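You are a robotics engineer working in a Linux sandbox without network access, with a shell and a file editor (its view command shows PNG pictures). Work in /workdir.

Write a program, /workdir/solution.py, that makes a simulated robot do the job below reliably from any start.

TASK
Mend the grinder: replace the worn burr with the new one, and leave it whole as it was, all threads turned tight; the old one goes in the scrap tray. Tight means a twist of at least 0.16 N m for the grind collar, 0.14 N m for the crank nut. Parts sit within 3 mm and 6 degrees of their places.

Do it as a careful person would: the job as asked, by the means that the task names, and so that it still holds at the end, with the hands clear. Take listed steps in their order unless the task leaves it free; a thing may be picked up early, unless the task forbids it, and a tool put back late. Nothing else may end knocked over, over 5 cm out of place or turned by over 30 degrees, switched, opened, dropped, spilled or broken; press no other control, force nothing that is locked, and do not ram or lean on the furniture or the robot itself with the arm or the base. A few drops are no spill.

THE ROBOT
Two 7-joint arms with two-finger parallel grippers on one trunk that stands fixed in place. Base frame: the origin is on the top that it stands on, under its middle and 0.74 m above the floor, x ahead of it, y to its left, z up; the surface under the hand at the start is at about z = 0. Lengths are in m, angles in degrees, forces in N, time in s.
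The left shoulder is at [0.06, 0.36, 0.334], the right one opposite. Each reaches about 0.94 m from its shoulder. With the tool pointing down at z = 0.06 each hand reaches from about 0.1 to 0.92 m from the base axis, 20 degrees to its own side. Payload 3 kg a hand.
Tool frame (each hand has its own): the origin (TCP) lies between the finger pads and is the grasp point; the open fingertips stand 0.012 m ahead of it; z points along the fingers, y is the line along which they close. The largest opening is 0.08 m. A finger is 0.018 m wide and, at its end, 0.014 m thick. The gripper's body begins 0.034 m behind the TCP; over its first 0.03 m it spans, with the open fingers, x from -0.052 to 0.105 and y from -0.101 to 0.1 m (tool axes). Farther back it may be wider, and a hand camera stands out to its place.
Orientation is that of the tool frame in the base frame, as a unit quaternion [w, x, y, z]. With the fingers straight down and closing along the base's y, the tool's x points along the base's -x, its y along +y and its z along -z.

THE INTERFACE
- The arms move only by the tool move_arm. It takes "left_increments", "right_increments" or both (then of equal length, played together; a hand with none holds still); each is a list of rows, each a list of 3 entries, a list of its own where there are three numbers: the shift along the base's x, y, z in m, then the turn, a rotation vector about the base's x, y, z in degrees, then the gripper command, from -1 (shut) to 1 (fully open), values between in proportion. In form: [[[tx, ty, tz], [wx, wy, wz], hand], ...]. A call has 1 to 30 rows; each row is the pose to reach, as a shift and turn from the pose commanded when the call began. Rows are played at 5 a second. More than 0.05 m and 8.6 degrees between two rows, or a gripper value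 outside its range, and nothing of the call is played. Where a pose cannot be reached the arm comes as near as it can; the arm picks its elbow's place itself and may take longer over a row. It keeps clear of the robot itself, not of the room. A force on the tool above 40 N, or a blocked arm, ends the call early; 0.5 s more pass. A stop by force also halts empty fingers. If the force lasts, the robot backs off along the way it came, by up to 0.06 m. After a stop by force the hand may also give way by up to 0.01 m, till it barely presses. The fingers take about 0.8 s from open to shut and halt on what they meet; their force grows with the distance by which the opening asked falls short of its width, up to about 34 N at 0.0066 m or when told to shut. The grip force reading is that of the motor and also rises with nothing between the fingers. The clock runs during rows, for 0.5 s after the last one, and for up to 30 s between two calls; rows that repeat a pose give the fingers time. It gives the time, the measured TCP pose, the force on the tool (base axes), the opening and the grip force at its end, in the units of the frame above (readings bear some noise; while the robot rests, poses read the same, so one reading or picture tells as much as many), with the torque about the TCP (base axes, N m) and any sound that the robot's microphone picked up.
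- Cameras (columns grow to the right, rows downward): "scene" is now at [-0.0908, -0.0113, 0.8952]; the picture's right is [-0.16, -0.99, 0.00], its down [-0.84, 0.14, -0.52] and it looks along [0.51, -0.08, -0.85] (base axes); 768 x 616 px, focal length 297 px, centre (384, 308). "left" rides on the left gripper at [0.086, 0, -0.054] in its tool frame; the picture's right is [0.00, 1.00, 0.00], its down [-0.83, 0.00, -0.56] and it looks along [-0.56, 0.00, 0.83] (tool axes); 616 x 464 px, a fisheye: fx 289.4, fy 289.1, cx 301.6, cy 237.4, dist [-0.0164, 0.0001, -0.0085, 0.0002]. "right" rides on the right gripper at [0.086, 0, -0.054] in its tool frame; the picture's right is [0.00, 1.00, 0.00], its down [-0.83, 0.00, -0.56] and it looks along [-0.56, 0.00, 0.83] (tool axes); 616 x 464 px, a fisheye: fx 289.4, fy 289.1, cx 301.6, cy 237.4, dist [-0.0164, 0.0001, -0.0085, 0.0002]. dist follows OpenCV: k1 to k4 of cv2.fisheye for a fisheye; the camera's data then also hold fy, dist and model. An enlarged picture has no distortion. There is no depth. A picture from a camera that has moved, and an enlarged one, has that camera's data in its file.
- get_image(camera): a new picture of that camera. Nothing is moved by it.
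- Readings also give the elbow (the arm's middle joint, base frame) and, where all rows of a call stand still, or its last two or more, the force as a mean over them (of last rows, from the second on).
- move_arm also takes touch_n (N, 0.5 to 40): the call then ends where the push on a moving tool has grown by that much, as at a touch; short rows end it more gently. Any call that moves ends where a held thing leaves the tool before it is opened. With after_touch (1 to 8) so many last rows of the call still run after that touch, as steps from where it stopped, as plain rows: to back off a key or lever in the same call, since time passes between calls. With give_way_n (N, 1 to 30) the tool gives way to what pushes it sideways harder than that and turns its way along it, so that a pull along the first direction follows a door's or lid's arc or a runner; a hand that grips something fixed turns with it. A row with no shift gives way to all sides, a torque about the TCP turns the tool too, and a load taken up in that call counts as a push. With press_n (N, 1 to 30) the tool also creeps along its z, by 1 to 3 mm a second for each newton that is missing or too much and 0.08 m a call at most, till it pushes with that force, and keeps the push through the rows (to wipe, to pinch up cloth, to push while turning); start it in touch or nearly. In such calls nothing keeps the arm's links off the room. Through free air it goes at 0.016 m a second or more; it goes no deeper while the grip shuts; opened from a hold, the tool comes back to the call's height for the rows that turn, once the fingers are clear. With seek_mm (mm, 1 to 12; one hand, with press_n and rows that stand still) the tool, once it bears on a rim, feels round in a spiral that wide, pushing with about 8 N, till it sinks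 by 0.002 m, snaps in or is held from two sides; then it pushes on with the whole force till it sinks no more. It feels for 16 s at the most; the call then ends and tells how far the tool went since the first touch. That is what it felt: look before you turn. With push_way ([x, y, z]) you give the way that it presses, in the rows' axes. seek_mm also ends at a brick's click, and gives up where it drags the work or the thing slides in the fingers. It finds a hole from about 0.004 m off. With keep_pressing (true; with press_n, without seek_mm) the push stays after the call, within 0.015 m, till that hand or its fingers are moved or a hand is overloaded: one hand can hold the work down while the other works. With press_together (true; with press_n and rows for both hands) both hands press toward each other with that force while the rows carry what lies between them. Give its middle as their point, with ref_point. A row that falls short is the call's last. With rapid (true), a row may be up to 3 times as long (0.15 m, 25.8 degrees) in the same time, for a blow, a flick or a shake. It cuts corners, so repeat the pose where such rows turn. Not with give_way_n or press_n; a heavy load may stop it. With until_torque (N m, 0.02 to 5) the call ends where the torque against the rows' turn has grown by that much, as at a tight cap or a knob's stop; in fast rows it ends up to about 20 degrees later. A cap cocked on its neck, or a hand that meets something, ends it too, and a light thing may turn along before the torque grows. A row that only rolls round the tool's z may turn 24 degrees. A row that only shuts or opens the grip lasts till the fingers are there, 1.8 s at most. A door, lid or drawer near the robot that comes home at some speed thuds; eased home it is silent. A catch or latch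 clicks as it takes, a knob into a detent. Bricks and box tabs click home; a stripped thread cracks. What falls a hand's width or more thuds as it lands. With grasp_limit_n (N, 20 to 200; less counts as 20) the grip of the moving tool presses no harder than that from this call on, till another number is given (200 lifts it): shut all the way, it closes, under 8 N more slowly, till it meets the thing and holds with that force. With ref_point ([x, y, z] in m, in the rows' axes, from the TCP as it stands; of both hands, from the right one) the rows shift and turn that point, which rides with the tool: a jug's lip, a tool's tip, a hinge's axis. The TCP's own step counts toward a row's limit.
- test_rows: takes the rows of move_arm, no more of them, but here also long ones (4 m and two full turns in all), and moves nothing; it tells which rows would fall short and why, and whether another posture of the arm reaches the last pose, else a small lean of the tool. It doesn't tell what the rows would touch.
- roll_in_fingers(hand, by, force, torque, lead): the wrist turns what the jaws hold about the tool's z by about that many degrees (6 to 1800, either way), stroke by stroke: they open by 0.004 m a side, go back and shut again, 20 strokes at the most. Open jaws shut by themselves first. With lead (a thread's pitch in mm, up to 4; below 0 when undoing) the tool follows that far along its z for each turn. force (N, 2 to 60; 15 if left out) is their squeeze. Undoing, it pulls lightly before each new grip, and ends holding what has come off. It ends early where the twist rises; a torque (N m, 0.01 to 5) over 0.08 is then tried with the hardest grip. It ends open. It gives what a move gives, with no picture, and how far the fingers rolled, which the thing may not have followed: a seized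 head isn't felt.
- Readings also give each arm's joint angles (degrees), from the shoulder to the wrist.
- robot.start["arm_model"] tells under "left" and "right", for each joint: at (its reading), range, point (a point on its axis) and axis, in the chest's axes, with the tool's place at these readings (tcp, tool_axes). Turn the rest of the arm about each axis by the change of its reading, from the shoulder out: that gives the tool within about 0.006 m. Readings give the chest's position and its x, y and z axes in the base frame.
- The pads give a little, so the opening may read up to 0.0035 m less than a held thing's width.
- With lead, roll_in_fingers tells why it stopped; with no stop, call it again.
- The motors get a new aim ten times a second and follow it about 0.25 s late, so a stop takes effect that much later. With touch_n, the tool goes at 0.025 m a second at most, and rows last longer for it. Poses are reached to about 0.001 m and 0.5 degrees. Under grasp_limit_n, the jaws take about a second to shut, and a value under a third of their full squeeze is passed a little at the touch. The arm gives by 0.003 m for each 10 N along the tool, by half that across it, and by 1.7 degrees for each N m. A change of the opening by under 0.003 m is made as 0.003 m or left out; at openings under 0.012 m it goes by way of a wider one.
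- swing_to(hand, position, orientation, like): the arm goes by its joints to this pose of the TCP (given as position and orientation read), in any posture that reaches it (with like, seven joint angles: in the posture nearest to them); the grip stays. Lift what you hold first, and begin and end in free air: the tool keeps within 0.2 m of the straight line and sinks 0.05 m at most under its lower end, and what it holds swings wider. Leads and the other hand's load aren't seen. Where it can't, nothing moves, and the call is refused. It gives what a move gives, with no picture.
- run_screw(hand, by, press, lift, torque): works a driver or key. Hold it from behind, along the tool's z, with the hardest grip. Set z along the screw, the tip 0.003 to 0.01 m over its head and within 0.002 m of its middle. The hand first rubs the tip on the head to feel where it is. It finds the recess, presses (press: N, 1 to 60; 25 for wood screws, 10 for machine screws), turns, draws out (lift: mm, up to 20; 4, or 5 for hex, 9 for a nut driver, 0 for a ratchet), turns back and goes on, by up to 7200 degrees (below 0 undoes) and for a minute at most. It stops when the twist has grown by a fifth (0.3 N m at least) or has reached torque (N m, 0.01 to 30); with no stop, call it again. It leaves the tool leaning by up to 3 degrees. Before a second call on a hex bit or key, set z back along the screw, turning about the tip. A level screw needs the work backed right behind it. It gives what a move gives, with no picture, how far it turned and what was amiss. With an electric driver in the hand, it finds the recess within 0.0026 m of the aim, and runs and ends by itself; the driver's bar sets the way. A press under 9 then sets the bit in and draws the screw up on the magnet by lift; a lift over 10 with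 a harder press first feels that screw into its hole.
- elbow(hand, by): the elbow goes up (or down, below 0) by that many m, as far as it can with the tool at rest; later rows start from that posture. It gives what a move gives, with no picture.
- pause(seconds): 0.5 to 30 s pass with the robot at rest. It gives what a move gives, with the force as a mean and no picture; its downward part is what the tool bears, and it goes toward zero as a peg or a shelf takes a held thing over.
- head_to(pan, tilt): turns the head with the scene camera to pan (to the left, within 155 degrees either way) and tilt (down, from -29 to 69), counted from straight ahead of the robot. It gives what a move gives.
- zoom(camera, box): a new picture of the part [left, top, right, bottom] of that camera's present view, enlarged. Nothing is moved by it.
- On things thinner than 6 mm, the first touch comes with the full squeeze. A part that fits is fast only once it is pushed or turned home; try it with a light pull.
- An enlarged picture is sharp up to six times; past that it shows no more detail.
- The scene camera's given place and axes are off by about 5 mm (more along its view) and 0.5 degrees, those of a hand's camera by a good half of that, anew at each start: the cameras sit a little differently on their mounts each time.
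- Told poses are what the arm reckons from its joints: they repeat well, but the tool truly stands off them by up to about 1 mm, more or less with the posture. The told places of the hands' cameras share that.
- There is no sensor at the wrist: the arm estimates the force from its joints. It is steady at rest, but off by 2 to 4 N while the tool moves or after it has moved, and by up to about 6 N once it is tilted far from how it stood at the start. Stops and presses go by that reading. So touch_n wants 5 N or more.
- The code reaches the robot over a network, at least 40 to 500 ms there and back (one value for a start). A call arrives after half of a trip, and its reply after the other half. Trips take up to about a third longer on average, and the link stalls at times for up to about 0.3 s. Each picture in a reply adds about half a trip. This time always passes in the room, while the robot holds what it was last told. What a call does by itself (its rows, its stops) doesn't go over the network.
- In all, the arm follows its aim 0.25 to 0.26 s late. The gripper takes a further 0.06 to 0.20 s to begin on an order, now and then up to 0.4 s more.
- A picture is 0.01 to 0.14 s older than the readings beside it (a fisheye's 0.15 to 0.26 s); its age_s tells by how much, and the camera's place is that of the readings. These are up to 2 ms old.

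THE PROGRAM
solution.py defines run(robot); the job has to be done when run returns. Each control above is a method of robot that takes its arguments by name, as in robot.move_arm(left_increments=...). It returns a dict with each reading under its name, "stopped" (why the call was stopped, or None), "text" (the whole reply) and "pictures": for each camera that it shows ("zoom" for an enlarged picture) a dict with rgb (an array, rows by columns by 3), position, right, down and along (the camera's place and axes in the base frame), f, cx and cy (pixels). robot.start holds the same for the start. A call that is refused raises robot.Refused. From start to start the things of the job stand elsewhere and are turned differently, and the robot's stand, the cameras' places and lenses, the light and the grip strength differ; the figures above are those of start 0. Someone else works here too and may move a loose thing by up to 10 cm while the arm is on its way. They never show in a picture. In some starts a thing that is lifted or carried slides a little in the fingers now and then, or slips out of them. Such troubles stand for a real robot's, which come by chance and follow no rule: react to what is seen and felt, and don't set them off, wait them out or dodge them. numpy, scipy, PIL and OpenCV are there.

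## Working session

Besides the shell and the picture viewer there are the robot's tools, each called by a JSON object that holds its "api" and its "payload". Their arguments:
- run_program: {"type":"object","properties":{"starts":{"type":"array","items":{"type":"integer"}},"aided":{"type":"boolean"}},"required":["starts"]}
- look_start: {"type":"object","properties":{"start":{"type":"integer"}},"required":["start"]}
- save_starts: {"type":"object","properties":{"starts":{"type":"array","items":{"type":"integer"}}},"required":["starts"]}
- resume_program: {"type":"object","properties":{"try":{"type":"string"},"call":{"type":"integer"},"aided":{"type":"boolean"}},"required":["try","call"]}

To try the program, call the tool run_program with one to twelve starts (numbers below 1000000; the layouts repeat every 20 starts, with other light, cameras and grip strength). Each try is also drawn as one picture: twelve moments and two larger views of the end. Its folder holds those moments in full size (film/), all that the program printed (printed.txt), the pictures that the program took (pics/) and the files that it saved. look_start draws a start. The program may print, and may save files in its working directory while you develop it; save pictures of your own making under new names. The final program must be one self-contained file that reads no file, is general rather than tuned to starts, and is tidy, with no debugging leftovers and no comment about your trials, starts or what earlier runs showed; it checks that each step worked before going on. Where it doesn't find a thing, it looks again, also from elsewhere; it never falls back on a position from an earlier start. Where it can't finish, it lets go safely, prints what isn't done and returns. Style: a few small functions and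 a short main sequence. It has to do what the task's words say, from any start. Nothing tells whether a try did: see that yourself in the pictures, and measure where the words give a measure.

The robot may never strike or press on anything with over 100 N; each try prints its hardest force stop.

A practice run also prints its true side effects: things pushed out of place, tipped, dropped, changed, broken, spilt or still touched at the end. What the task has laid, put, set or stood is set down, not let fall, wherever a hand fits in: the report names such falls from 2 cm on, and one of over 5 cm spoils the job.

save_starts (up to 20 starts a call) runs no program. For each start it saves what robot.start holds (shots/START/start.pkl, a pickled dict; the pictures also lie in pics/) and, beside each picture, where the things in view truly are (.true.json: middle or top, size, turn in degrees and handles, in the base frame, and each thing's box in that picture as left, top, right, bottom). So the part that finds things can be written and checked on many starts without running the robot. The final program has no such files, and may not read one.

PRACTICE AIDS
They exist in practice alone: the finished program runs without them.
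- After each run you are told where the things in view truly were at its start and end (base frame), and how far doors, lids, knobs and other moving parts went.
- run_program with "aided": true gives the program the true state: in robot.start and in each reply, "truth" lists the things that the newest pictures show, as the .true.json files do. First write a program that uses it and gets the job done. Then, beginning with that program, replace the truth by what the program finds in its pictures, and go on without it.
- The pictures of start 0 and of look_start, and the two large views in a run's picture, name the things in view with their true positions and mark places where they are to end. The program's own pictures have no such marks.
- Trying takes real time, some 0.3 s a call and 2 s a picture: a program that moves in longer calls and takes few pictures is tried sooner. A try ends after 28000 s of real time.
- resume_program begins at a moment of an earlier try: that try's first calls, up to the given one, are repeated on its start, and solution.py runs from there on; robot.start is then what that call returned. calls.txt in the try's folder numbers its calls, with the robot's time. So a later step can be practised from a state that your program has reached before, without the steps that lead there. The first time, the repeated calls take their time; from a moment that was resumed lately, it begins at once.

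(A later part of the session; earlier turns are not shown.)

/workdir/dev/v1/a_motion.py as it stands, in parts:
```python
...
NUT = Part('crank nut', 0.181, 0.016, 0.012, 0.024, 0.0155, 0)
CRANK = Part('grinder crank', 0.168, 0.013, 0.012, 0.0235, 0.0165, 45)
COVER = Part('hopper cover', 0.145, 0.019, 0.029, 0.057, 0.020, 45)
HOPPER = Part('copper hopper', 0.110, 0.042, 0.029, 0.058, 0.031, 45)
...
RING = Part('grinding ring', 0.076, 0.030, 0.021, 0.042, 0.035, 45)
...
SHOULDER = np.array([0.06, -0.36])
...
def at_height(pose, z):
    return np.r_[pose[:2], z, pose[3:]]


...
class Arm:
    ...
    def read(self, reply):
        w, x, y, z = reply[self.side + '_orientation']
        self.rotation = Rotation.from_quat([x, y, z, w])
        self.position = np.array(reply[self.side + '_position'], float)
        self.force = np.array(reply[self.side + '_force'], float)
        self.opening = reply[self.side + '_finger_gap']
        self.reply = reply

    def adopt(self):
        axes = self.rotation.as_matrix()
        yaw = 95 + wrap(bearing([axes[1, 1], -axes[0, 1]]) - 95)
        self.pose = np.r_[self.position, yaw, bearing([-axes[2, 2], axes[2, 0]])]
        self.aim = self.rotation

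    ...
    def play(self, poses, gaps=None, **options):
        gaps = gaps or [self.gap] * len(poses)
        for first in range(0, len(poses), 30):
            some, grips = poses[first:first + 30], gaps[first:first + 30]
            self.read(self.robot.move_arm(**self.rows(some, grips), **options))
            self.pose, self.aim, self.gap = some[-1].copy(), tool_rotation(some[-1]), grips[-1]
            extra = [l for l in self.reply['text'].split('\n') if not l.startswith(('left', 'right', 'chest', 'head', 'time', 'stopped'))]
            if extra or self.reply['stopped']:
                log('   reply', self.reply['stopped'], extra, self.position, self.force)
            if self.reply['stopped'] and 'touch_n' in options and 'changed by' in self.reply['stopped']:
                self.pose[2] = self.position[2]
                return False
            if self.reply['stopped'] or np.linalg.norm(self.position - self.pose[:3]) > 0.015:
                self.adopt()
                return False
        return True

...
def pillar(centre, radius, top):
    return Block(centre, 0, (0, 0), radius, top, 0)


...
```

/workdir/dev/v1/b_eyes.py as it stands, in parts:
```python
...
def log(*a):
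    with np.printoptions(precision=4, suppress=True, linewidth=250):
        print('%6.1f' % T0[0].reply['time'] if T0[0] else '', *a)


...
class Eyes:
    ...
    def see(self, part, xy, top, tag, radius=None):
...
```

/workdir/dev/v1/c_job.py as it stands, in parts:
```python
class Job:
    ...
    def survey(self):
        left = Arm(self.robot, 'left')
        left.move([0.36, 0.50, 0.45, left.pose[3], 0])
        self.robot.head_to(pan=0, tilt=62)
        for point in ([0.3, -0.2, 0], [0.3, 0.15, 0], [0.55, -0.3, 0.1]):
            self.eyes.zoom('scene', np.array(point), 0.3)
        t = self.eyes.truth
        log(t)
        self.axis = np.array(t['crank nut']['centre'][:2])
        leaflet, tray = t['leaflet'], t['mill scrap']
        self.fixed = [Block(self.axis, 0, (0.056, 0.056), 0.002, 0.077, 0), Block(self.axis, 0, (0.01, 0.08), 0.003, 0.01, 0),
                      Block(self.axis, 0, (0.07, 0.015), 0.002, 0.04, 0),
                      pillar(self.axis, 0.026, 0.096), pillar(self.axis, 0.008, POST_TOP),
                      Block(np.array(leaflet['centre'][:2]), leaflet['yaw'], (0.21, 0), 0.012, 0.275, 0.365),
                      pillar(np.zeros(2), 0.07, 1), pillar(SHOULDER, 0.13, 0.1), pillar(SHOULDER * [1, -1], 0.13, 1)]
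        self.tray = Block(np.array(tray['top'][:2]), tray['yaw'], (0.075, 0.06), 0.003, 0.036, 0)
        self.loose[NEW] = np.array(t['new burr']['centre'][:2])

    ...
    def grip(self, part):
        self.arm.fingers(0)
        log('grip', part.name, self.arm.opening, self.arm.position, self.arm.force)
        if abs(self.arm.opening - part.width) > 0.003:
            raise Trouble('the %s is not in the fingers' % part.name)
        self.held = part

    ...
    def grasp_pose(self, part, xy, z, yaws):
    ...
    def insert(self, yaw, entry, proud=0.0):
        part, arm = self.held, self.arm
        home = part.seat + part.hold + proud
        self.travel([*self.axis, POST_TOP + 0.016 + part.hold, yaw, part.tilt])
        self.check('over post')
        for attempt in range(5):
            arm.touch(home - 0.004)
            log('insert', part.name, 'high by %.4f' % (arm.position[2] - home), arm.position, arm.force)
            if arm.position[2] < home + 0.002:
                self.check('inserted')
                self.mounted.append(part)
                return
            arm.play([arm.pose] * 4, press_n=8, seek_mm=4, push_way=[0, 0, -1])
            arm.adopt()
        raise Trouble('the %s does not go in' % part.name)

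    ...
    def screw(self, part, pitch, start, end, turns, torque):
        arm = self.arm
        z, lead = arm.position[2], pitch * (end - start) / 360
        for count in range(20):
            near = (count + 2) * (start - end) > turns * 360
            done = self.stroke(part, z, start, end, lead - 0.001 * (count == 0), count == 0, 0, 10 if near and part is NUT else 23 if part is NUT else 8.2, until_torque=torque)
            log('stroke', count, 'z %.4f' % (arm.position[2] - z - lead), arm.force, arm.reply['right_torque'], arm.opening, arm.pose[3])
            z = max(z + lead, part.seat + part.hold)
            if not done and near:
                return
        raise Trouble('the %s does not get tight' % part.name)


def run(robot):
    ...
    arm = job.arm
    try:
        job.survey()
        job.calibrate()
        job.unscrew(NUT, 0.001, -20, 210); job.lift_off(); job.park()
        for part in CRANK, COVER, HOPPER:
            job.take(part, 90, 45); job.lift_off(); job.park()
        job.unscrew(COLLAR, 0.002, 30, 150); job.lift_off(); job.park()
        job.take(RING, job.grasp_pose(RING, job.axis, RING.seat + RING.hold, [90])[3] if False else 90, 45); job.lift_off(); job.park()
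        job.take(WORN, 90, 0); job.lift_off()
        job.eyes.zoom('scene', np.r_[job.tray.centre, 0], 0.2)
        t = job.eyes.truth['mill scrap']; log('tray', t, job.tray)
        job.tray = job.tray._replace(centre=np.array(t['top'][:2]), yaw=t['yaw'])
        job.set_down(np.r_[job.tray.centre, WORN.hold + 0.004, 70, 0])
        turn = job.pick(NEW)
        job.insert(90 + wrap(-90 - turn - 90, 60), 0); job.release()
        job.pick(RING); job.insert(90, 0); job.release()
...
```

```bash
cd /workdir && tail -n +2 runs/018_start0/printed.txt | sed -e 's/stopped in row/row/; s/(right hand): the force on the tool changed by as much as was asked; the commanded pose now lies on the row.s line, as far along as the tool got/TOUCH/' | grep -v "reply row.*TOUCH" | cut -c1-170 | awk 'NR<175' | sed 's/  */ /g'
```

```text
 10.7 SEE calib crank nut ([0.37, -0.1, 0.189], -90.0, 0, [0.181, 0.197]) tcp [ 0.3694 -0.1003 0.2502] [20. 45.] gap 0.08
 13.7 SEE calib crank nut ([0.37, -0.1, 0.189], -90.0, 0, [0.181, 0.197]) tcp [ 0.3702 -0.1004 0.2505] [90. 45.] gap 0.08
 17.3 SEE calib crank nut ([0.37, -0.1, 0.189], -90.0, 0, [0.181, 0.197]) tcp [ 0.3702 -0.1003 0.2354] [150. 45.] gap 0.08
 21.9 SEE calib crank nut ([0.37, -0.1, 0.189], -90.0, 0, [0.181, 0.197]) tcp [ 0.37 -0.1009 0.2403] [200. 0.] gap 0.08
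 26.7 SEE calib crank nut ([0.37, -0.1, 0.189], -90.0, 0, [0.181, 0.197]) tcp [ 0.3701 -0.1006 0.2597] [90. 0.] gap 0.08
 31.6 SEE calib crank nut ([0.37, -0.1, 0.189], -90.0, 0, [0.181, 0.197]) tcp [ 0.3703 -0.1004 0.2396] [-20. 0.] gap 0.08
 33.4 SEE mounted crank nut ([0.37, -0.1, 0.189], -90.0, 0, [0.181, 0.197]) tcp [ 0.3701 -0.1006 0.2469] [-20. 0.] gap 0.044
 36.4 grip crank nut 0.0233 [ 0.3702 -0.1001 0.1966] [ 1.3 1.9 -0.3]
 36.4 SEE gripped crank nut ([0.37, -0.1, 0.189], -90.0, 0, [0.181, 0.197]) tcp [ 0.3702 -0.1001 0.1966] [-20. 0.] gap 0.0233
 40.0 stroke 0 rise 0.0004 [ 3.4 2.5 -9.1] 0.0233
 47.3 stroke 1 rise 0.0002 [ 3.5 2.3 -7.4] 0.0243
 55.4 stroke 2 rise 0.0005 [ 1. 5.9 -6.5] 0.0234
 63.4 stroke 3 rise 0.0000 [ 1.2 5.6 -8.8] 0.0242
 70.9 stroke 4 rise 0.0001 [ 2.2 3.1 -8.3] 0.024
 78.9 stroke 5 rise 0.0004 [ 1.4 1. -6.7] 0.0233
 86.7 stroke 6 rise 0.0000 [ 2.6 2.4 -7.4] 0.0244
 94.8 stroke 7 rise 0.0004 [ 1. 0.7 -6.3] 0.0235
 103.1 stroke 8 rise -0.0003 [-0.5 1.9 -6.6] 0.0241
 110.5 stroke 9 rise 0.0023 [-0.4 1.1 -1.2] 0.0242
 112.8 SEE lifted crank nut ([0.371, -0.1, 0.214], 54.0, 0, [0.206, 0.222]) tcp [ 0.3703 -0.1005 0.2213] [210. 0.] gap 0.0242
 119.4 SEE carried crank nut ([0.5, 0.019, 0.058], -75.0, 0, [0.049, 0.066]) tcp [0.5002 0.0199 0.0654] [80.8151 0. ] gap 0.0242
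 122.5 set down crank nut [0.5005 0.0198 0.0153] expected [ 0.5 0.02 0.0155 80.8151 0. ]
 125.0 SEE parked crank nut ([0.5, 0.019, 0.008], -75.0, 0, [0.0, 0.016]) tcp [0.4994 0.0189 0.0658] [80.8151 0. ] gap 0.0443
 129.1 SEE mounted grinder crank ([0.37, -0.139, 0.187], -90.0, 5, [0.161, 0.214]) tcp [ 0.3704 -0.1008 0.2349] [90. 45.] gap 0.0443
 132.1 grip grinder crank 0.0231 [ 0.37 -0.1006 0.1846] [0.1 0.4 0.6]
 132.1 SEE gripped grinder crank ([0.37, -0.139, 0.188], -90.0, 5, [0.161, 0.214]) tcp [ 0.37 -0.1006 0.1846] [90. 45.] gap 0.0231
 134.9 SEE lifted grinder crank ([0.369, -0.139, 0.226], -90.0, 5, [0.2, 0.252]) tcp [ 0.3696 -0.1008 0.2229] [90. 45.] gap 0.0231
 139.8 SEE carried grinder crank ([0.528, -0.06, 0.069], -147.0, 5, [0.043, 0.095]) tcp [ 0.5604 -0.0398 0.0665] [32.6192 45. ] gap 0.0231
 142.9 set down grinder crank [ 0.5606 -0.0403 0.0156] expected [ 0.56 -0.04 0.0165 32.6192 45. ]
 145.3 SEE parked grinder crank ([0.529, -0.06, 0.021], -148.0, 2, [-0.003, 0.045]) tcp [ 0.5595 -0.0404 0.0668] [32.6192 45. ] gap 0.0431
 149.5 SEE mounted hopper cover ([0.37, -0.1, 0.155], -90.0, 0, [0.145, 0.164]) tcp [ 0.3701 -0.1004 0.2252] [90. 45.] gap 0.0771
 153.4 grip hopper cover 0.0562 [ 0.3701 -0.1005 0.1651] [-0.2 -0.4 -0.4]
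 153.4 SEE gripped hopper cover ([0.37, -0.1, 0.155], -90.0, 0, [0.145, 0.164]) tcp [ 0.3701 -0.1005 0.1651] [90. 45.] gap 0.0562
 156.4 SEE lifted hopper cover ([0.37, -0.1, 0.217], -90.0, 0, [0.207, 0.226]) tcp [ 0.3698 -0.1002 0.2271] [90. 45.] gap 0.056
 160.8 SEE carried hopper cover ([0.16, -0.18, 0.06], -99.0, 0, [0.05, 0.07]) tcp [ 0.1599 -0.1808 0.0705] [80.9454 45. ] gap 0.056
 163.9 set down hopper cover [ 0.16 -0.1811 0.0197] expected [ 0.16 -0.18 0.02 80.9454 45. ]
 166.4 SEE parked hopper cover ([0.16, -0.18, 0.01], -99.0, 0, [0.0, 0.019]) tcp [ 0.1601 -0.1806 0.0703] [80.9454 45. ] gap 0.077
 170.3 SEE mounted copper hopper ([0.37, -0.1, 0.131], -90.0, 0, [0.11, 0.152]) tcp [ 0.3704 -0.1006 0.2248] [90. 45.] gap 0.077
 174.4 grip copper hopper 0.0577 [ 0.37 -0.1006 0.1408] [-1.1 2.3 -0.5]
 174.4 SEE gripped copper hopper ([0.37, -0.1, 0.131], -90.0, 0, [0.11, 0.152]) tcp [ 0.37 -0.1006 0.1408] [90. 45.] gap 0.0577
 176.3 reply None ['heard: pop'] [ 0.37 -0.1007 0.1531] [-1. 1.2 -1.6]
 177.6 SEE lifted copper hopper ([0.37, -0.1, 0.228], -90.0, 0, [0.207, 0.249]) tcp [ 0.3698 -0.1008 0.2373] [90. 45.] gap 0.0579
 181.9 SEE carried copper hopper ([0.44, 0.1, 0.072], -129.0, 0, [0.051, 0.093]) tcp [0.44 0.0993 0.0814] [50.4403 45. ] gap 0.0579
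 184.9 set down copper hopper [0.44 0.0998 0.0305] expected [ 0.44 0.1 0.031 50.4403 45. ]
 187.5 SEE parked copper hopper ([0.441, 0.1, 0.021], -129.0, 0, [0.0, 0.042]) tcp [0.4397 0.0997 0.0804] [50.4403 45. ] gap 0.0779
 191.3 SEE mounted grind collar ([0.37, -0.1, 0.101], -90.0, 0, [0.084, 0.118]) tcp [ 0.3694 -0.1009 0.2252] [30. 45.] gap 0.0779
 195.1 grip grind collar 0.0571 [ 0.3699 -0.1 0.114 ] [0.2 3.8 0.4]
 195.1 SEE gripped grind collar ([0.37, -0.1, 0.101], -90.0, 0, [0.084, 0.118]) tcp [ 0.3699 -0.1 0.114 ] [30. 45.] gap 0.0571
 199.6 stroke 0 rise -0.0001 [ 3.9 4.4 -10.4] 0.0571
 209.8 stroke 1 rise 0.0004 [ 4. 3. -9.6] 0.0574
 220.1 stroke 2 rise 0.0002 [ 4. 4.7 -12.4] 0.057
 229.4 stroke 3 rise 0.0001 [ 2.8 6.6 -11.4] 0.0571
 239.9 stroke 4 rise 0.0003 [ 3.1 4.2 -10.9] 0.0574
 250.0 stroke 5 rise 0.0007 [ 1.7 6.7 -13.5] 0.0568
 259.6 stroke 6 rise 0.0005 [ 3. 4.1 -12.1] 0.0572
 270.3 stroke 7 rise 0.0008 [ 3.9 5.6 -13.1] 0.0574
 280.2 stroke 8 rise 0.0034 [ 0.9 0.5 -4. ] 0.0568
 283.2 SEE lifted grind collar ([0.37, -0.1, 0.224], -87.0, 0, [0.207, 0.241]) tcp [ 0.3701 -0.1008 0.237 ] [150. 45.] gap 0.0569
 283.2 unreachable [ 0.6 0.06 0.03 77.875 45. ]
 283.2 unreachable [ 0.6 0.08 0.03 79.1737 45. ]
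 283.2 unreachable [ 0.6 0.04 0.03 76.5289 45. ]
 289.0 SEE carried grind collar ([0.62, 0.06, 0.067], -140.0, 0, [0.05, 0.084]) tcp [0.6204 0.0595 0.081 ] [96.8699 45. ] gap 0.0569
 292.1 set down grind collar [0.6198 0.0597 0.0302] expected [ 0.62 0.06 0.03 96.8699 45. ]
 294.8 SEE parked grind collar ([0.62, 0.06, 0.017], -140.0, 0, [0.0, 0.034]) tcp [0.6196 0.0591 0.0799] [96.8699 45. ] gap 0.0779
 299.1 SEE mounted grinding ring ([0.37, -0.1, 0.091], -90.0, 0, [0.076, 0.106]) tcp [ 0.3703 -0.1009 0.2244] [90. 45.] gap 0.0619
 302.9 grip grinding ring 0.0406 [ 0.3702 -0.1006 0.1107] [ 0.3 0.7 -1.7]
 302.9 SEE gripped grinding ring ([0.37, -0.1, 0.091], -90.0, 0, [0.076, 0.106]) tcp [ 0.3702 -0.1006 0.1107] [90. 45.] gap 0.0406
 306.1 SEE lifted grinding ring ([0.37, -0.1, 0.222], -90.0, 0, [0.207, 0.237]) tcp [ 0.3697 -0.1006 0.2415] [90. 45.] gap 0.0406
 306.1 unreachable [ 0.54 0.14 0.035 86.1691 45. ]
 311.1 SEE carried grinding ring ([0.34, -0.399, 0.065], -108.0, 0, [0.05, 0.08]) tcp [ 0.3398 -0.4006 0.0848] [71.8699 45. ] gap 0.0406
 314.2 set down grinding ring [ 0.34 -0.4005 0.0348] expected [ 0.34 -0.4 0.035 71.8699 45. ]
 316.7 SEE parked grinding ring ([0.34, -0.4, 0.015], -108.0, 0, [0.0, 0.03]) tcp [ 0.3398 -0.4005 0.0847] [71.8699 45. ] gap 0.0616
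 321.1 SEE mounted worn burr ([0.37, -0.1, 0.128], -90.0, 0, [0.076, 0.18]) tcp [ 0.3698 -0.1006 0.225 ] [90. 0.] gap 0.0356
 324.6 grip worn burr 0.0157 [ 0.3702 -0.1003 0.1643] [0.2 0. 0.4]
 324.6 SEE gripped worn burr ([0.37, -0.1, 0.128], -90.0, 0, [0.076, 0.18]) tcp [ 0.3702 -0.1003 0.1643] [90. 0.] gap 0.0157
 327.9 SEE lifted worn burr ([0.37, -0.1, 0.258], -91.0, 0, [0.206, 0.31]) tcp [ 0.3699 -0.1009 0.295 ] [90. 0.] gap 0.0157
 327.9 tray {'name': 'mill scrap', 'top': [0.287, 0.09, 0.004], 'size': [0.144, 0.114], 'yaw': -90.0} Block(centre=array([0.287, 0.09 ]), yaw=-90.0, half=(0.075, 0.06), r
 332.4 SEE carried worn burr ([0.287, 0.09, 0.106], -111.0, 0, [0.054, 0.158]) tcp [0.287 0.0896 0.1424] [70. 0.] gap 0.0157
 335.4 set down worn burr [0.2872 0.0899 0.0924] expected [ 0.287 0.09 0.092 70. 0. ]
 337.8 SEE parked worn burr ([0.287, 0.09, 0.056], -111.0, 0, [0.004, 0.108]) tcp [0.2871 0.0893 0.1419] [70. 0.] gap 0.0357
 343.2 SEE loose new burr ([0.276, -0.24, 0.052], -50.0, 0, [0.0, 0.104]) tcp [ 0.2751 -0.2404 0.1381] [99.0546 45. ] gap 0.0357
 345.8 SEE between new burr ([0.276, -0.24, 0.052], -50.0, 0, [0.0, 0.104]) tcp [ 0.2762 -0.2404 0.0878] [99.0546 45. ] gap 0.0357
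 347.7 grip new burr 0.0152 [ 0.276 -0.2405 0.0878] [ 0.5 2.2 -1.7]
 347.7 SEE gripped new burr ([0.276, -0.24, 0.052], -50.0, 0, [0.0, 0.104]) tcp [ 0.276 -0.2405 0.0878] [99.0546 45. ] gap 0.0152
 349.2 SEE lifted new burr ([0.276, -0.24, 0.102], -50.0, 0, [0.05, 0.154]) tcp [ 0.2755 -0.2405 0.138 ] [99.0546 45. ] gap 0.0152
 352.8 SEE over post new burr ([0.37, -0.1, 0.259], -30.0, 0, [0.207, 0.311]) tcp [ 0.3699 -0.0998 0.2944] [119.0546 45. ] gap 0.0152
 359.4 insert new burr high by 0.0032 [ 0.3699 -0.1007 0.1672] [ 1.6 0. -2.6]
 364.9 reply row 4 (right hand): it sank and bears again, or is held from two sides; the commanded pose is now the measured one ['the right tool went since the first t
 366.0 insert new burr high by -0.0004 [ 0.3705 -0.1002 0.1636] [ 0.8 0.2 -0.8]
 366.0 SEE inserted new burr ([0.37, -0.1, 0.128], -37.0, 0, [0.076, 0.18]) tcp [ 0.3705 -0.1002 0.1636] [118.9658 45.0655] gap 0.0147
 369.0 SEE released new burr ([0.37, -0.099, 0.128], -37.0, 0, [0.076, 0.18]) tcp [ 0.3702 -0.1004 0.2254] [118.9658 45.0655] gap 0.0357
 373.6 SEE loose grinding ring ([0.34, -0.4, 0.015], -108.0, 0, [0.0, 0.03]) tcp [ 0.3392 -0.3997 0.0848] [91.8699 45. ] gap 0.0617
 376.2 SEE between grinding ring ([0.34, -0.4, 0.015], -108.0, 0, [0.0, 0.03]) tcp [ 0.3401 -0.3999 0.035 ] [91.8699 45. ] gap 0.0617
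 378.7 grip grinding ring 0.0409 [ 0.34 -0.3999 0.0349] [ 0.4 -0.3 0.4]
 378.7 SEE gripped grinding ring ([0.34, -0.4, 0.015], -108.0, 0, [0.0, 0.03]) tcp [ 0.34 -0.3999 0.0349] [91.8699 45. ] gap 0.0409
 380.2 SEE lifted grinding ring ([0.339, -0.399, 0.065], -108.0, 0, [0.05, 0.08]) tcp [ 0.3394 -0.3995 0.0853] [91.8699 45. ] gap 0.0409
 384.6 SEE over post grinding ring ([0.37, -0.1, 0.222], -110.0, 0, [0.207, 0.237]) tcp [ 0.3703 -0.0993 0.2419] [90. 45.] gap 0.0409
 391.4 insert grinding ring high by -0.0001 [ 0.37 -0.0997 0.1109] [-0.5 1.5 -0.1]
 391.4 SEE inserted grinding ring ([0.37, -0.099, 0.091], -110.0, 0, [0.076, 0.106]) tcp [ 0.37 -0.0997 0.1109] [90. 45.] gap 0.0409
 394.6 SEE released grinding ring ([0.37, -0.099, 0.091], -110.0, 0, [0.076, 0.106]) tcp [ 0.3696 -0.1005 0.2254] [90. 45.] gap 0.0619
 399.2 SEE loose grind collar ([0.62, 0.06, 0.017], -140.0, 0, [0.0, 0.034]) tcp [0.6209 0.0598 0.0809] [96.8699 45. ] gap 0.0779
 401.8 SEE between grind collar ([0.62, 0.06, 0.017], -140.0, 0, [0.0, 0.034]) tcp [0.6199 0.0602 0.0312] [96.8699 45. ] gap 0.0779
 404.2 grip grind collar 0.0569 [0.6199 0.0599 0.0307] [ 1.1 0.9 -1.1]
 404.2 SEE gripped grind collar ([0.62, 0.06, 0.017], -140.0, 0, [0.0, 0.034]) tcp [0.6199 0.0599 0.0307] [96.8699 45. ] gap 0.0569
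 405.8 SEE lifted grind collar ([0.62, 0.06, 0.066], -140.0, 0, [0.049, 0.083]) tcp [0.62 0.0596 0.0793] [96.8699 45. ] gap 0.0569
 410.3 SEE over post grind collar ([0.37, -0.1, 0.223], -87.0, 0, [0.206, 0.24]) tcp [ 0.3701 -0.1001 0.2366] [150. 45.] gap 0.0569
 416.5 insert grind collar high by 0.0004 [ 0.3701 -0.0999 0.1204] [ 0.7 -0.3 -0.4]
 416.5 SEE inserted grind collar ([0.37, -0.1, 0.107], -87.0, 0, [0.09, 0.124]) tcp [ 0.3701 -0.0999 0.1204] [150. 45.] gap 0.0569
 420.6 stroke 0 z -0.0000 [-2.1 -0.2 5.3] [0.07, -0.31, 0.14] 0.0569 30.0
 430.2 stroke 1 z 0.0000 [-0.7 -1. 1.6] [0.16, 0.05, -0.05] 0.0573 30.0
 439.5 stroke 2 z -0.0001 [-0.3 -1.5 -1.4] [-0.16, 0.14, -0.04] 0.0573 30.0
 448.9 stroke 3 z 0.0003 [-0.9 -0.2 1.7] [0.07, -0.12, -0.01] 0.0569 30.0
 458.3 stroke 4 z 0.0004 [0.2 0.3 0.1] [0.04, 0.13, 0.15] 0.0573 30.0
 467.6 stroke 5 z 0.0002 [-0.4 -1.1 0.3] [0.01, 0.11, -0.15] 0.0573 30.0
 476.9 stroke 6 z 0.0001 [1. 1.3 0.4] [0.06, 0.04, 0.09] 0.0569 30.0
 486.1 stroke 7 z 0.0001 [-0.5 -1.4 1.1] [0.15, 0.0, -0.08] 0.0573 30.0
 495.5 stroke 8 z 0.0002 [ 0.6 -0.2 -0.6] [-0.02, 0.02, 0.22] 0.0573 30.0
 502.1 reply row 2 (right hand): the torque grew by the amount asked; the commanded pose is now the measured one [] [ 0.3707 -0.1003 0.1143] [ 3.3 0.1 -2.3]
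 502.1 stroke 9 z 0.0006 [ 3.3 0.1 -2.3] [-0.02, 0.12, -0.18] 0.0572 147.82835968389824
 505.0 SEE released grind collar ([0.37, -0.1, 0.101], -83.0, 0, [0.084, 0.118]) tcp [ 0.3698 -0.1005 0.2247] [147.8284 44.9153] gap 0.0782
 510.4 SEE loose copper hopper ([0.441, 0.1, 0.021], -129.0, 0, [0.0, 0.042]) tcp [0.4391 0.1002 0.0808] [50.4403 45. ] gap 0.0782
 513.0 SEE between copper hopper ([0.441, 0.1, 0.021], -129.0, 0, [0.0, 0.042]) tcp [0.4406 0.1005 0.0307] [50.4403 45. ] gap 0.0782
 515.5 grip copper hopper 0.0577 [0.4406 0.1004 0.0308] [1.2 0.8 1.1]
 515.5 SEE gripped copper hopper ([0.441, 0.1, 0.021], -129.0, 0, [0.0, 0.042]) tcp [0.4406 0.1004 0.0308] [50.4403 45. ] gap 0.0577
 517.1 SEE lifted copper hopper ([0.44, 0.101, 0.072], -129.0, 0, [0.051, 0.093]) tcp [0.4403 0.1001 0.0811] [50.4403 45. ] gap 0.0577
 521.3 SEE over post copper hopper ([0.369, -0.1, 0.227], -90.0, 0, [0.206, 0.248]) tcp [ 0.3692 -0.1003 0.2369] [90. 45.] gap 0.0577
 526.6 insert copper hopper high by 0.0001 [ 0.3698 -0.0997 0.1421] [ 0.1 1.4 -0.1]
 526.6 SEE inserted copper hopper ([0.37, -0.1, 0.132], -90.0, 0, [0.111, 0.153]) tcp [ 0.3698 -0.0997 0.1421] [90. 45.] gap 0.0577
 528.2 push 1 [ 0.3699 -0.0996 0.142 ] [-0.7 0.4 4.9]
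 529.3 push 2 [ 0.3699 -0.0994 0.1419] [ 0.3 -1.4 11.3]
 530.4 push 3 [ 0.37 -0.0993 0.1418] [-1.1 -3.5 18. ]
 531.4 reply None ['heard: snap'] [ 0.3701 -0.0997 0.1409] [-1.9 -5.6 22. ]
 531.4 push 4 [ 0.3701 -0.0997 0.1409] [-1.9 -5.6 22. ]
 534.8 SEE released copper hopper ([0.37, -0.1, 0.131], -90.0, 0, [0.11, 0.152]) tcp [ 0.3689 -0.1 0.2254] [90. 45.] gap 0.0777
 538.8 SEE loose hopper cover ([0.16, -0.18, 0.01], -99.0, 0, [0.0, 0.019]) tcp [ 0.1592 -0.1801 0.0698] [80.9454 45. ] gap 0.0777
 541.4 SEE between hopper cover ([0.16, -0.18, 0.01], -99.0, 0, [0.0, 0.019]) tcp [ 0.1596 -0.1798 0.0198] [80.9454 45. ] gap 0.0777
 543.8 grip hopper cover 0.056 [ 0.1595 -0.1799 0.0201] [ 1.5 0.8 -0.1]
 543.8 SEE gripped hopper cover ([0.159, -0.18, 0.01], -99.0, 0, [0.0, 0.019]) tcp [ 0.1595 -0.1799 0.0201] [80.9454 45. ] gap 0.056
 545.5 SEE lifted hopper cover ([0.159, -0.18, 0.059], -99.0, 0, [0.049, 0.069]) tcp [ 0.1594 -0.18 0.0697] [80.9454 45. ] gap 0.056
 549.3 SEE over post hopper cover ([0.37, -0.101, 0.215], -90.0, 0, [0.206, 0.225]) tcp [ 0.3705 -0.1003 0.2257] [90. 45.] gap 0.056
 553.2 insert hopper cover high by 0.0023 [ 0.3699 -0.0994 0.1673] [-1.4 2.1 -0.5]
 558.7 reply row 4 (right hand): it sank and bears again, or is held from two sides; the commanded pose is now the measured one ['the right tool went since the first t
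 559.7 insert hopper cover high by 0.0018 [ 0.3695 -0.1001 0.1668] [0.5 0.2 0.4]
 559.7 SEE inserted hopper cover ([0.369, -0.1, 0.156], -90.0, 1, [0.146, 0.167]) tcp [ 0.3695 -0.1001 0.1668] [89.6556 44.4599] gap 0.056
 562.5 SEE released hopper cover ([0.37, -0.1, 0.155], -90.0, 0, [0.145, 0.164]) tcp [ 0.3689 -0.1002 0.2256] [89.6556 44.4599] gap 0.077
 566.9 SEE loose grinder crank ([0.529, -0.06, 0.021], -148.0, 2, [-0.003, 0.045]) tcp [ 0.5599 -0.04 0.0665] [32.6192 45. ] gap 0.044
 569.5 SEE between grinder crank ([0.529, -0.06, 0.021], -148.0, 2, [-0.003, 0.045]) tcp [ 0.5609 -0.04 0.0163] [32.6192 45. ] gap 0.044
 571.5 grip grinder crank 0.0231 [ 0.561 -0.04 0.0165] [0.6 2.5 0.6]
 571.5 SEE gripped grinder crank ([0.529, -0.06, 0.021], -148.0, 2, [-0.003, 0.045]) tcp [ 0.561 -0.04 0.0165] [32.6192 45. ] gap 0.0231
 573.0 SEE lifted grinder crank ([0.529, -0.061, 0.071], -148.0, 2, [0.047, 0.095]) tcp [ 0.5607 -0.0402 0.0666] [32.6192 45. ] gap 0.0231
 577.3 SEE over post grinder crank ([0.37, -0.138, 0.227], -90.0, 2, [0.203, 0.251]) tcp [ 0.3695 -0.1002 0.2226] [90. 45.] gap 0.0231
 580.4 insert grinder crank high by -0.0003 [ 0.37 -0.0997 0.1842] [-0.7 0.9 2. ]
 580.4 SEE inserted grinder crank ([0.37, -0.138, 0.189], -90.0, 2, [0.165, 0.213]) tcp [ 0.37 -0.0997 0.1842] [90. 45.] gap 0.0231
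 583.2 SEE released grinder crank ([0.368, -0.138, 0.188], -93.0, 5, [0.162, 0.213]) tcp [ 0.37 -0.1005 0.2344] [90. 45.] gap 0.0431
 587.4 SEE loose crank nut ([0.5, 0.019, 0.008], -75.0, 0, [0.0, 0.016]) tcp [0.4995 0.02 0.0657] [90.8151 0. ] gap 0.0431
 590.0 SEE between crank nut ([0.5, 0.019, 0.008], -75.0, 0, [0.0, 0.016]) tcp [0.5002 0.0189 0.0154] [90.8151 0. ] gap 0.0431
 591.8 grip crank nut 0.0242 [0.4999 0.0189 0.0156] [-0.3 -1.6 0.1]
 591.8 SEE gripped crank nut ([0.5, 0.019, 0.008], -75.0, 0, [0.0, 0.016]) tcp [0.4999 0.0189 0.0156] [90.8151 0. ] gap 0.0242
 593.3 SEE lifted crank nut ([0.5, 0.019, 0.058], -75.0, 0, [0.05, 0.066]) tcp [0.4996 0.0188 0.0652] [90.8151 0. ] gap 0.0242
 599.1 SEE over post crank nut ([0.37, -0.101, 0.214], 44.0, 0, [0.206, 0.222]) tcp [ 0.37 -0.1005 0.2219] [210. 0.] gap 0.0242
 601.4 insert crank nut high by 0.0001 [ 0.3698 -0.0998 0.2026] [ 0.5 -0.4 -0.2]
 601.4 SEE inserted crank nut ([0.37, -0.1, 0.195], 43.0, 0, [0.187, 0.203]) tcp [ 0.3698 -0.0998 0.2026] [210. 0.] gap 0.0241
 604.9 stroke 0 z 0.0002 [-1.2 -0.1 4.6] [0.0, 0.01, 0.08] 0.0241 -20.0
 614.0 reply row 10 (right hand): the torque grew by the amount asked; the commanded pose is now the measured one [] [ 0.3703 -0.0999 0.2013] [ 0. -0.4 -0.1]
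 614.0 stroke 1 z -0.0000 [ 0. -0.4 -0.1] [0.03, 0.07, -0.02] 0.0233 5.615992129370014
 621.9 stroke 2 z -0.0003 [ 0.4 0. -1.2] [-0.04, 0.05, 0.02] 0.0242 -20.0
 629.3 stroke 3 z 0.0003 [-3. -0.4 -0.9] [0.01, 0.03, -0.14] 0.0234 -20.0
 636.9 stroke 4 z 0.0001 [-3.6 -0.6 -0.3] [0.14, 0.11, -0.07] 0.0242 -20.0
 645.5 stroke 5 z 0.0003 [-0.2 2.2 -0.6] [-0.02, -0.04, 0.07] 0.0236 -20.0
 652.5 stroke 6 z 0.0005 [-0.8 -1.9 0.7] [0.3, -0.02, -0.05] 0.024 -20.0
 658.9 reply row 5 (right hand): the torque grew by the amount asked; the commanded pose is now the measured one [] [ 0.37 -0.1003 0.1982] [-0.9 0.4 -0.2]
 658.9 stroke 7 z 0.0007 [-0.9 0.4 -0.2] [-0.01, 0.01, 0.03] 0.0242 125.07527306156513
 667.6 stroke 8 z -0.0003 [-1. -0.5 -0.6] [0.14, 0.01, -0.07] 0.0234 -20.0
 677.0 reply row 15 (right hand): the torque grew by the amount asked; the commanded pose is now the measured one [] [ 0.3699 -0.1 0.1963] [ 0.9 0.5 -1.9]
```

```bash
cd /workdir/dev/v1 && python3 - <<'E'
import re
s=open('a_motion.py').read()
s=s.replace("0.057, 0.020, 45","0.057, 0.0235, 45")
s=s.replace("log('   reply', self.reply['stopped'], extra, self.position, self.force)","log('   reply', (self.reply['stopped'] or '')[:70], extra, self.position, self.force)")
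s=s.replace("if extra or self.reply['stopped']:","if extra or self.reply['stopped'] and 'changed by' not in self.reply['stopped']:")
open('a_motion.py','w').write(s)
s=open('c_job.py').read()
s=s.replace("pillar(np.zeros(2), 0.07, 1), pillar(SHOULDER, 0.13, 0.1), pillar(SHOULDER * [1, -1], 0.13, 1)]","pillar(np.zeros(2), 0.08, 0.03), pillar(SHOULDER, 0.11, 0.03), pillar(SHOULDER * [1, -1], 0.11, 0.03)]")
s=s.replace("self.arm.opening, self.arm.position, self.arm.force)\n        if abs","self.arm.opening, self.arm.position, self.arm.force, self.arm.reply['right_finger_force'])\n        if abs")
s=s.replace("""            if not done and near:
                return
""","""            if not done:
                proof = arm.pose - [0, 0, 0, 3 if part is NUT else 1.5, 0]
                arm.play([proof] * 4)
                twist = arm.reply['right_torque'][2]
                arm.adopt()
                log('proof', twist, 'lag %.1f' % (arm.pose[3] - proof[3]), arm.opening)
                self.eyes.see(part, self.axis, part.seat + part.height, 'proof')
                if twist > 0.3:
                    return
            if (count - 1) * (start - end) > turns * 360:
                return log('NO PROOF')
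""")
s=s.replace("""            arm.play([arm.pose] * 4, press_n=8, seek_mm=4, push_way=[0, 0, -1])
            arm.adopt()
""","""            if attempt == 0:
                arm.play([at_height(arm.pose, arm.pose[2] - 0.003)] * 2)
                log('pressed, high by %.4f' % (arm.position[2] - home), arm.position, arm.force)
                arm.play([at_height(arm.pose, arm.position[2] + 0.001)])
                continue
            arm.play([arm.pose] * 4, press_n=8, seek_mm=4, push_way=[0, 0, -1])
            arm.adopt()
""")
s=s.replace("job.grasp_pose(RING, job.axis, RING.seat + RING.hold, [90])[3] if False else 90","90")
open('c_job.py','w').write(s)
E
cat a_motion.py b_eyes.py c_job.py > ../../solution.py && cd ../.. && python3 -c "import solution"
```

```text
(no output)
```

{"api": "run_program", "payload": {"starts": [2,3,4,5,6,7,8,9,10,11,12,13], "aided": true}}

```text
start 2: the program ran to its end; ended at 320 s after 240 calls; force stops 1, the hardest at 40 N; side effects: none; picture: runs/019_start2/film.png
truly, at the start (base frame, m): new burr middle [0.392, -0.12, 0.052], turned 82.0 degrees; hopper cover middle [0.37, 0.0, 0.155], turned -90.0 degrees; grinder crank middle [0.37, -0.038, 0.188], turned -90.0 degrees; grind collar middle [0.37, 0.0, 0.101], turned -90.0 degrees; copper hopper middle [0.37, 0.0, 0.131], turned -90.0 degrees; crank nut middle [0.37, 0.0, 0.189], turned -90.0 degrees; worn burr middle [0.37, 0.0, 0.128], turned -90.0 degrees; mill scrap top [0.527, 0.251, 0.004], turned -78.0 degrees; scrap tray middle [0.527, 0.251, 0.018], turned -78.0 degrees; leaflet middle [0.641, -0.284, 0.133], turned -96.0 degrees
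truly, at the end (base frame, m): new burr middle [0.392, -0.12, 0.052], turned 82.0 degrees; grinding ring middle [0.201, 0.159, 0.015], turned -105.0 degrees; hopper cover middle [0.321, 0.16, 0.01], turned -97.0 degrees; grinder crank middle [0.237, 0.042, 0.021], turned -94.0 degrees; grind collar middle [0.281, -0.221, 0.017], turned -125.0 degrees; copper hopper middle [0.52, 0.04, 0.021], turned -119.0 degrees; crank nut middle [0.24, -0.101, 0.008], turned -84.0 degrees; worn burr middle [0.528, 0.25, 0.056], turned -112.0 degrees; mill scrap top [0.527, 0.251, 0.004], turned -78.0 degrees; leaflet middle [0.641, -0.284, 0.133], turned -96.0 degrees; scrap tray middle [0.527, 0.251, 0.018], turned -78.0 degrees
712  45.    ]
 273.5 SEE parked grind collar ([0.281, -0.221, 0.017], -125.0, 0, [0.0, 0.034]) tcp [ 0.2802 -0.2208  0.0795] [112.4712  45.    ] gap 0.0779
 276.9 SEE mounted grinding ring ([0.37, 0.0, 0.091], -90.0, 0, [0.076, 0.106]) tcp [0.3701 0.0007 0.2242] [90. 45.] gap 0.0619
 281.0 grip grinding ring 0.0405 [0.3702 0.0001 0.1107] [0.5 1.7 3.7] 37.7
 281.0 SEE gripped grinding ring ([0.37, 0.0, 0.091], -90.0, 0, [0.076, 0.106]) tcp [0.3702 0.0001 0.1107] [90. 45.] gap 0.0405
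 283.7 SEE lifted grinding ring ([0.37, 0.0, 0.221], -90.0, 0, [0.206, 0.236]) tcp [ 0.3703 -0.0007  0.241 ] [90. 45.] gap 0.0405
 283.7 unreachable [ 0.2     0.18    0.035  95.4655 45.    ]
 283.7 unreachable [ 0.2     0.16    0.035  94.9315 45.    ]
 287.9 SEE carried grinding ring ([0.201, 0.16, 0.065], -105.0, 0, [0.05, 0.08]) tcp [0.201  0.1598 0.0848] [74.9315 45.    ] gap 0.0405
 290.5 set down grinding ring [0.201  0.1597 0.0345] expected [ 0.2     0.16    0.035  74.9315 45.    ]
 292.9 SEE parked grinding ring ([0.201, 0.159, 0.015], -105.0, 0, [0.0, 0.03]) tcp [0.2014 0.1592 0.0854] [74.9315 45.    ] gap 0.0625
 296.4 SEE mounted worn burr ([0.37, 0.0, 0.128], -90.0, 0, [0.076, 0.18]) tcp [ 0.3715 -0.0015  0.2246] [90.  0.] gap 0.0365
 299.4 grip worn burr 0.0158 [ 0.3703 -0.0013  0.1639] [-0.3  0.2  1.9] 37.8
 299.4 SEE gripped worn burr ([0.37, 0.0, 0.128], -91.0, 0, [0.076, 0.18]) tcp [ 0.3703 -0.0013  0.1639] [90.  0.] gap 0.0158
 302.5 SEE lifted worn burr ([0.371, 0.0, 0.259], -92.0, 1, [0.206, 0.311]) tcp [ 0.371  -0.001   0.2949] [90.  0.] gap 0.0158
 302.5 tray {'name': 'mill scrap', 'top': [0.527, 0.251, 0.004], 'size': [0.144, 0.114], 'yaw': -78.0} Block(centre=array([0.527, 0.251]), yaw=-78.0, half=(0.075, 0.06), radius=0.003, top=0.036, slope=0)
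 308.0 SEE carried worn burr ([0.528, 0.251, 0.105], -112.0, 1, [0.053, 0.158]) tcp [0.5275 0.2496 0.1416] [70.  0.] gap 0.0158
 310.7 set down worn burr [0.5282 0.2502 0.0923] expected [ 0.527  0.251  0.092 70.     0.   ]
 313.0 SEE parked worn burr ([0.528, 0.25, 0.056], -112.0, 0, [0.004, 0.108]) tcp [0.5279 0.2495 0.1412] [70.  0.] gap 0.0357
 318.0 SEE loose new burr ([0.392, -0.12, 0.052], 82.0, 0, [0.0, 0.104]) tcp [ 0.3929 -0.1211  0.1378] [85.8628 45.    ] gap 0.0357
 320.1    reply stopped in row 3 (right hand): the force on the tool passed its limit  ['stops so far: 1, the hardest at 40 N'] [ 0.3929 -0.121   0.1197] [0.3 0.9 1. ]
 320.1 TROUBLE the arm did not get to [ 0.392 -0.12   0.088 85.863 45.   ]

start 3: the program ran to its end; ended at 139 s after 66 calls; force stops 0; side effects: none; picture: runs/019_start3/film.png
truly, at the start (base frame, m): new burr middle [0.293, -0.278, 0.052], turned 117.0 degrees; hopper cover middle [0.32, -0.1, 0.155], turned -90.0 degrees; grinder crank middle [0.32, -0.138, 0.188], turned -90.0 degrees; grind collar middle [0.32, -0.1, 0.101], turned -90.0 degrees; copper hopper middle [0.32, -0.1, 0.131], turned -90.0 degrees; crank nut middle [0.32, -0.1, 0.189], turned -90.0 degrees; worn burr middle [0.32, -0.1, 0.128], turned -90.0 degrees; mill scrap top [0.402, 0.139, 0.004], turned -93.0 degrees; leaflet middle [0.511, -0.448, 0.133], turned -103.0 degrees
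truly, at the end (base frame, m): new burr middle [0.293, -0.278, 0.052], turned 117.0 degrees; hopper cover middle [0.32, -0.1, 0.155], turned -90.0 degrees; grinder crank middle [0.32, -0.139, 0.187], turned -90.0 degrees; grind collar middle [0.32, -0.1, 0.101], turned -90.0 degrees; copper hopper middle [0.32, -0.1, 0.131], turned -90.0 degrees; crank nut middle [0.256, 0.133, 0.012], turned -14.0 degrees; worn burr middle [0.32, -0.1, 0.128], turned -90.0 degrees; mill scrap top [0.402, 0.139, 0.004], turned -93.0 degrees; scrap tray middle [0.402, 0.139, 0.018], turned -93.0 degrees
r': {'name': 'worn burr', 'centre': [0.32, -0.1, 0.128], 'size': [0.028, 0.026, 0.104], 'yaw': -90.0, 'tilt': 0, 'foot_top_z': [0.076, 0.18]}, 'mill scrap': {'name': 'mill scrap', 'top': [0.402, 0.139, 0.004], 'size': [0.144, 0.114], 'yaw': -93.0}, 'leaflet': {'name': 'leaflet', 'centre': [0.511, -0.448, 0.133], 'size': [0.42, 0.193, 0.265], 'yaw': -103.0, 'tilt': 0, 'foot_top_z': [0.0, 0.265]}}
  13.7 SEE calib crank nut ([0.32, -0.1, 0.189], -90.0, 0, [0.181, 0.197]) tcp [ 0.32   -0.0994  0.2497] [20. 45.] gap 0.08
  17.8 SEE calib crank nut ([0.32, -0.1, 0.189], -90.0, 0, [0.181, 0.197]) tcp [ 0.3203 -0.0995  0.2499] [90. 45.] gap 0.08
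  22.9 SEE calib crank nut ([0.32, -0.1, 0.189], -90.0, 0, [0.181, 0.197]) tcp [ 0.3193 -0.1     0.2351] [150.  45.] gap 0.08
  29.5 SEE calib crank nut ([0.32, -0.1, 0.189], -90.0, 0, [0.181, 0.197]) tcp [ 0.3195 -0.1002  0.2396] [200.   0.] gap 0.08
  35.8 SEE calib crank nut ([0.32, -0.1, 0.189], -90.0, 0, [0.181, 0.197]) tcp [ 0.3204 -0.0998  0.2601] [90.  0.] gap 0.08
  42.1 SEE calib crank nut ([0.32, -0.1, 0.189], -90.0, 0, [0.181, 0.197]) tcp [ 0.3196 -0.1     0.2399] [-20.   0.] gap 0.08
  45.1 SEE mounted crank nut ([0.32, -0.1, 0.189], -90.0, 0, [0.181, 0.197]) tcp [ 0.3195 -0.1002  0.2459] [-20.   0.] gap 0.044
  49.8 grip crank nut 0.0234 [ 0.32   -0.0996  0.1965] [-1.1  0.   3.7] 37.8
  49.8 SEE gripped crank nut ([0.32, -0.1, 0.189], -90.0, 0, [0.181, 0.197]) tcp [ 0.32   -0.0996  0.1965] [-20.   0.] gap 0.0234
  54.6 stroke 0 rise -0.0000 [ 7.1  1.4 -7. ] 0.0234
  62.7 stroke 1 rise 0.0001 [ 1.9  2.7 -7.2] 0.0244
  71.5 stroke 2 rise -0.0004 [ 0.6  1.9 -9.6] 0.0238
  79.8 stroke 3 rise -0.0005 [ 1.7  2.7 -6.3] 0.0234
  88.4 stroke 4 rise 0.0002 [ 0.4  2.  -3.8] 0.0242
  96.6 stroke 5 rise -0.0002 [ 1.   2.9 -5.3] 0.0236
 104.9 stroke 6 rise -0.0002 [ 2.7  3.2 -6.2] 0.024
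 112.8 stroke 7 rise 0.0001 [-0.1  2.9 -7.4] 0.0244
 121.0 stroke 8 rise 0.0001 [ 2.7  2.2 -7.3] 0.0234
 129.7 stroke 9 rise 0.0030 [-0.7  2.3  0.8] 0.0244
 132.6 SEE lifted crank nut ([0.32, -0.1, 0.214], 45.0, 0, [0.206, 0.223]) tcp [ 0.3194 -0.1     0.2213] [210.   0.] gap 0.0244
 132.6 unreachable [ 0.18   -0.18    0.0155 56.3099  0.    ]
 132.6 unreachable [ 0.16   -0.16    0.0155 63.4349  0.    ]
 138.5    reply stopped in row 10 (right hand): the held thing left the tool; the comm ['heard: thud'] [ 0.2785 -0.0166  0.2215] [-0.6 -0.4  0.5]
 138.5 TROUBLE the arm did not get to [2.4000e-01 6.0000e-02 2.2200e-01 6.6801e+01 0.0000e+00]

start 4: the program ran to its end; ended at 781 s after 516 calls; force stops 0; side effects: none; picture: runs/019_start4/film.png
truly, at the start (base frame, m): new burr middle [0.411, -0.182, 0.052], turned 151.0 degrees; hopper cover middle [0.37, 0.05, 0.155], turned -90.0 degrees; grinder crank middle [0.37, 0.012, 0.188], turned -90.0 degrees; grind collar middle [0.37, 0.05, 0.101], turned -90.0 degrees; copper hopper middle [0.37, 0.05, 0.131], turned -90.0 degrees; crank nut middle [0.37, 0.05, 0.189], turned -90.0 degrees; mill scrap top [0.314, 0.265, 0.004], turned -90.0 degrees; leaflet middle [0.609, -0.265, 0.133], turned -98.0 degrees
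truly, at the end (base frame, m): new burr middle [0.37, 0.05, 0.128], turned 148.0 degrees; hopper cover middle [0.37, 0.05, 0.155], turned -90.0 degrees; grinder crank middle [0.369, 0.012, 0.188], turned -93.0 degrees; grind collar middle [0.37, 0.05, 0.101], turned -83.0 degrees; copper hopper middle [0.37, 0.05, 0.131], turned -100.0 degrees; crank nut middle [0.37, 0.05, 0.189], turned 50.0 degrees; worn burr middle [0.314, 0.264, 0.056], turned -112.0 degrees; mill scrap top [0.314, 0.265, 0.004], turned -90.0 degrees; scrap tray middle [0.314, 0.265, 0.018], turned -90.0 degrees; leaflet middle [0.609, -0.265, 0.133], turned -98.0 degrees
 ([0.368, 0.013, 0.189], -92.0, 1, [0.166, 0.213]) tcp [0.3695 0.0494 0.184 ] [89.6147 45.5876] gap 0.0231
 673.2 SEE released grinder crank ([0.368, 0.011, 0.188], -92.0, 5, [0.162, 0.214]) tcp [0.3699 0.049  0.234 ] [89.6147 45.5876] gap 0.043
 678.2 SEE loose crank nut ([0.5, 0.16, 0.008], -70.0, 0, [0.0, 0.016]) tcp [0.4999 0.1597 0.0655] [89.7636  0.    ] gap 0.043
 681.7 SEE between crank nut ([0.5, 0.16, 0.008], -70.0, 0, [0.0, 0.016]) tcp [0.5    0.1599 0.015 ] [89.7636  0.    ] gap 0.043
 684.0 grip crank nut 0.0241 [0.5001 0.1597 0.0151] [-0.9 -0.8  0.6] 39.7
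 684.0 SEE gripped crank nut ([0.5, 0.16, 0.008], -70.0, 0, [0.0, 0.016]) tcp [0.5001 0.1597 0.0151] [89.7636  0.    ] gap 0.0241
 686.1 SEE lifted crank nut ([0.5, 0.16, 0.059], -70.0, 0, [0.051, 0.067]) tcp [0.5    0.1595 0.0654] [89.7636  0.    ] gap 0.0241
 692.7 SEE over post crank nut ([0.37, 0.05, 0.215], 50.0, 0, [0.207, 0.223]) tcp [0.3703 0.0498 0.2217] [210.   0.] gap 0.0241
 695.5 insert crank nut high by -0.0004 [0.3698 0.0501 0.2021] [ 0.4 -0.4  1.6]
 695.5 SEE inserted crank nut ([0.37, 0.05, 0.195], 50.0, 0, [0.187, 0.203]) tcp [0.3698 0.0501 0.2021] [210.   0.] gap 0.0241
 699.3 stroke 0 z -0.0001 [-0.4 -2.1  2.4] [0.33, 0.17, -0.07] 0.0241 -20.0
 706.8 stroke 1 z 0.0002 [ 0.3 -0.7 -1.2] [0.16, 0.01, -0.06] 0.0233 -20.0
 714.4 stroke 2 z 0.0006 [-3.3 -1.   0.7] [-0.06, 0.14, 0.0] 0.0239 -20.0
 721.9 stroke 3 z 0.0002 [-3.5  1.3  1.3] [-0.12, 0.16, 0.17] 0.0241 -20.0
 729.1 stroke 4 z -0.0001 [-2.1 -0.5 -0.3] [-0.03, 0.14, -0.05] 0.0233 -20.0
 736.9 stroke 5 z 0.0001 [-1.3 -0.6  0.6] [0.25, -0.05, 0.05] 0.0241 -20.0
 745.4 stroke 6 z 0.0009 [-3.8 -1.7  2.4] [0.17, 0.18, 0.12] 0.0235 -20.0
 752.9 stroke 7 z 0.0006 [-2.8 -1.9  1.4] [0.17, 0.05, 0.01] 0.0239 -20.0
 762.5 stroke 8 z 0.0009 [-2.4 -1.4  4.1] [0.07, 0.14, 0.13] 0.0241 -20.0
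 770.2    reply stopped in row 9 (right hand): the torque grew by the amount asked; th [] [0.3699 0.0498 0.1966] [ 0.9 -1.1  0.7]
 770.2 stroke 9 z 0.0007 [ 0.9 -1.1  0.7] [0.2, 0.1, -0.1] 0.0233 125.07549870394297
 771.8 proof 0.31 lag 0.7 0.0233
 771.8 SEE proof crank nut ([0.37, 0.05, 0.189], 50.0, 0, [0.181, 0.197]) tcp [0.3699 0.0498 0.1966] [122.7697  -0.1097] gap 0.0233
 775.1 SEE released crank nut ([0.37, 0.05, 0.189], 50.0, 0, [0.181, 0.197]) tcp [0.3701 0.0502 0.2463] [122.7697  -0.1097] gap 0.0443
 779.5 SEE end grinder crank ([0.369, 0.012, 0.188], -93.0, 3, [0.164, 0.213]) tcp [0.371  0.0497 0.3004] [90. 45.] gap 0.0443
 779.5 DONE

start 5: the program ran to its end; ended at 662 s after 486 calls; force stops 0; side effects: none; picture: runs/019_start5/film.png
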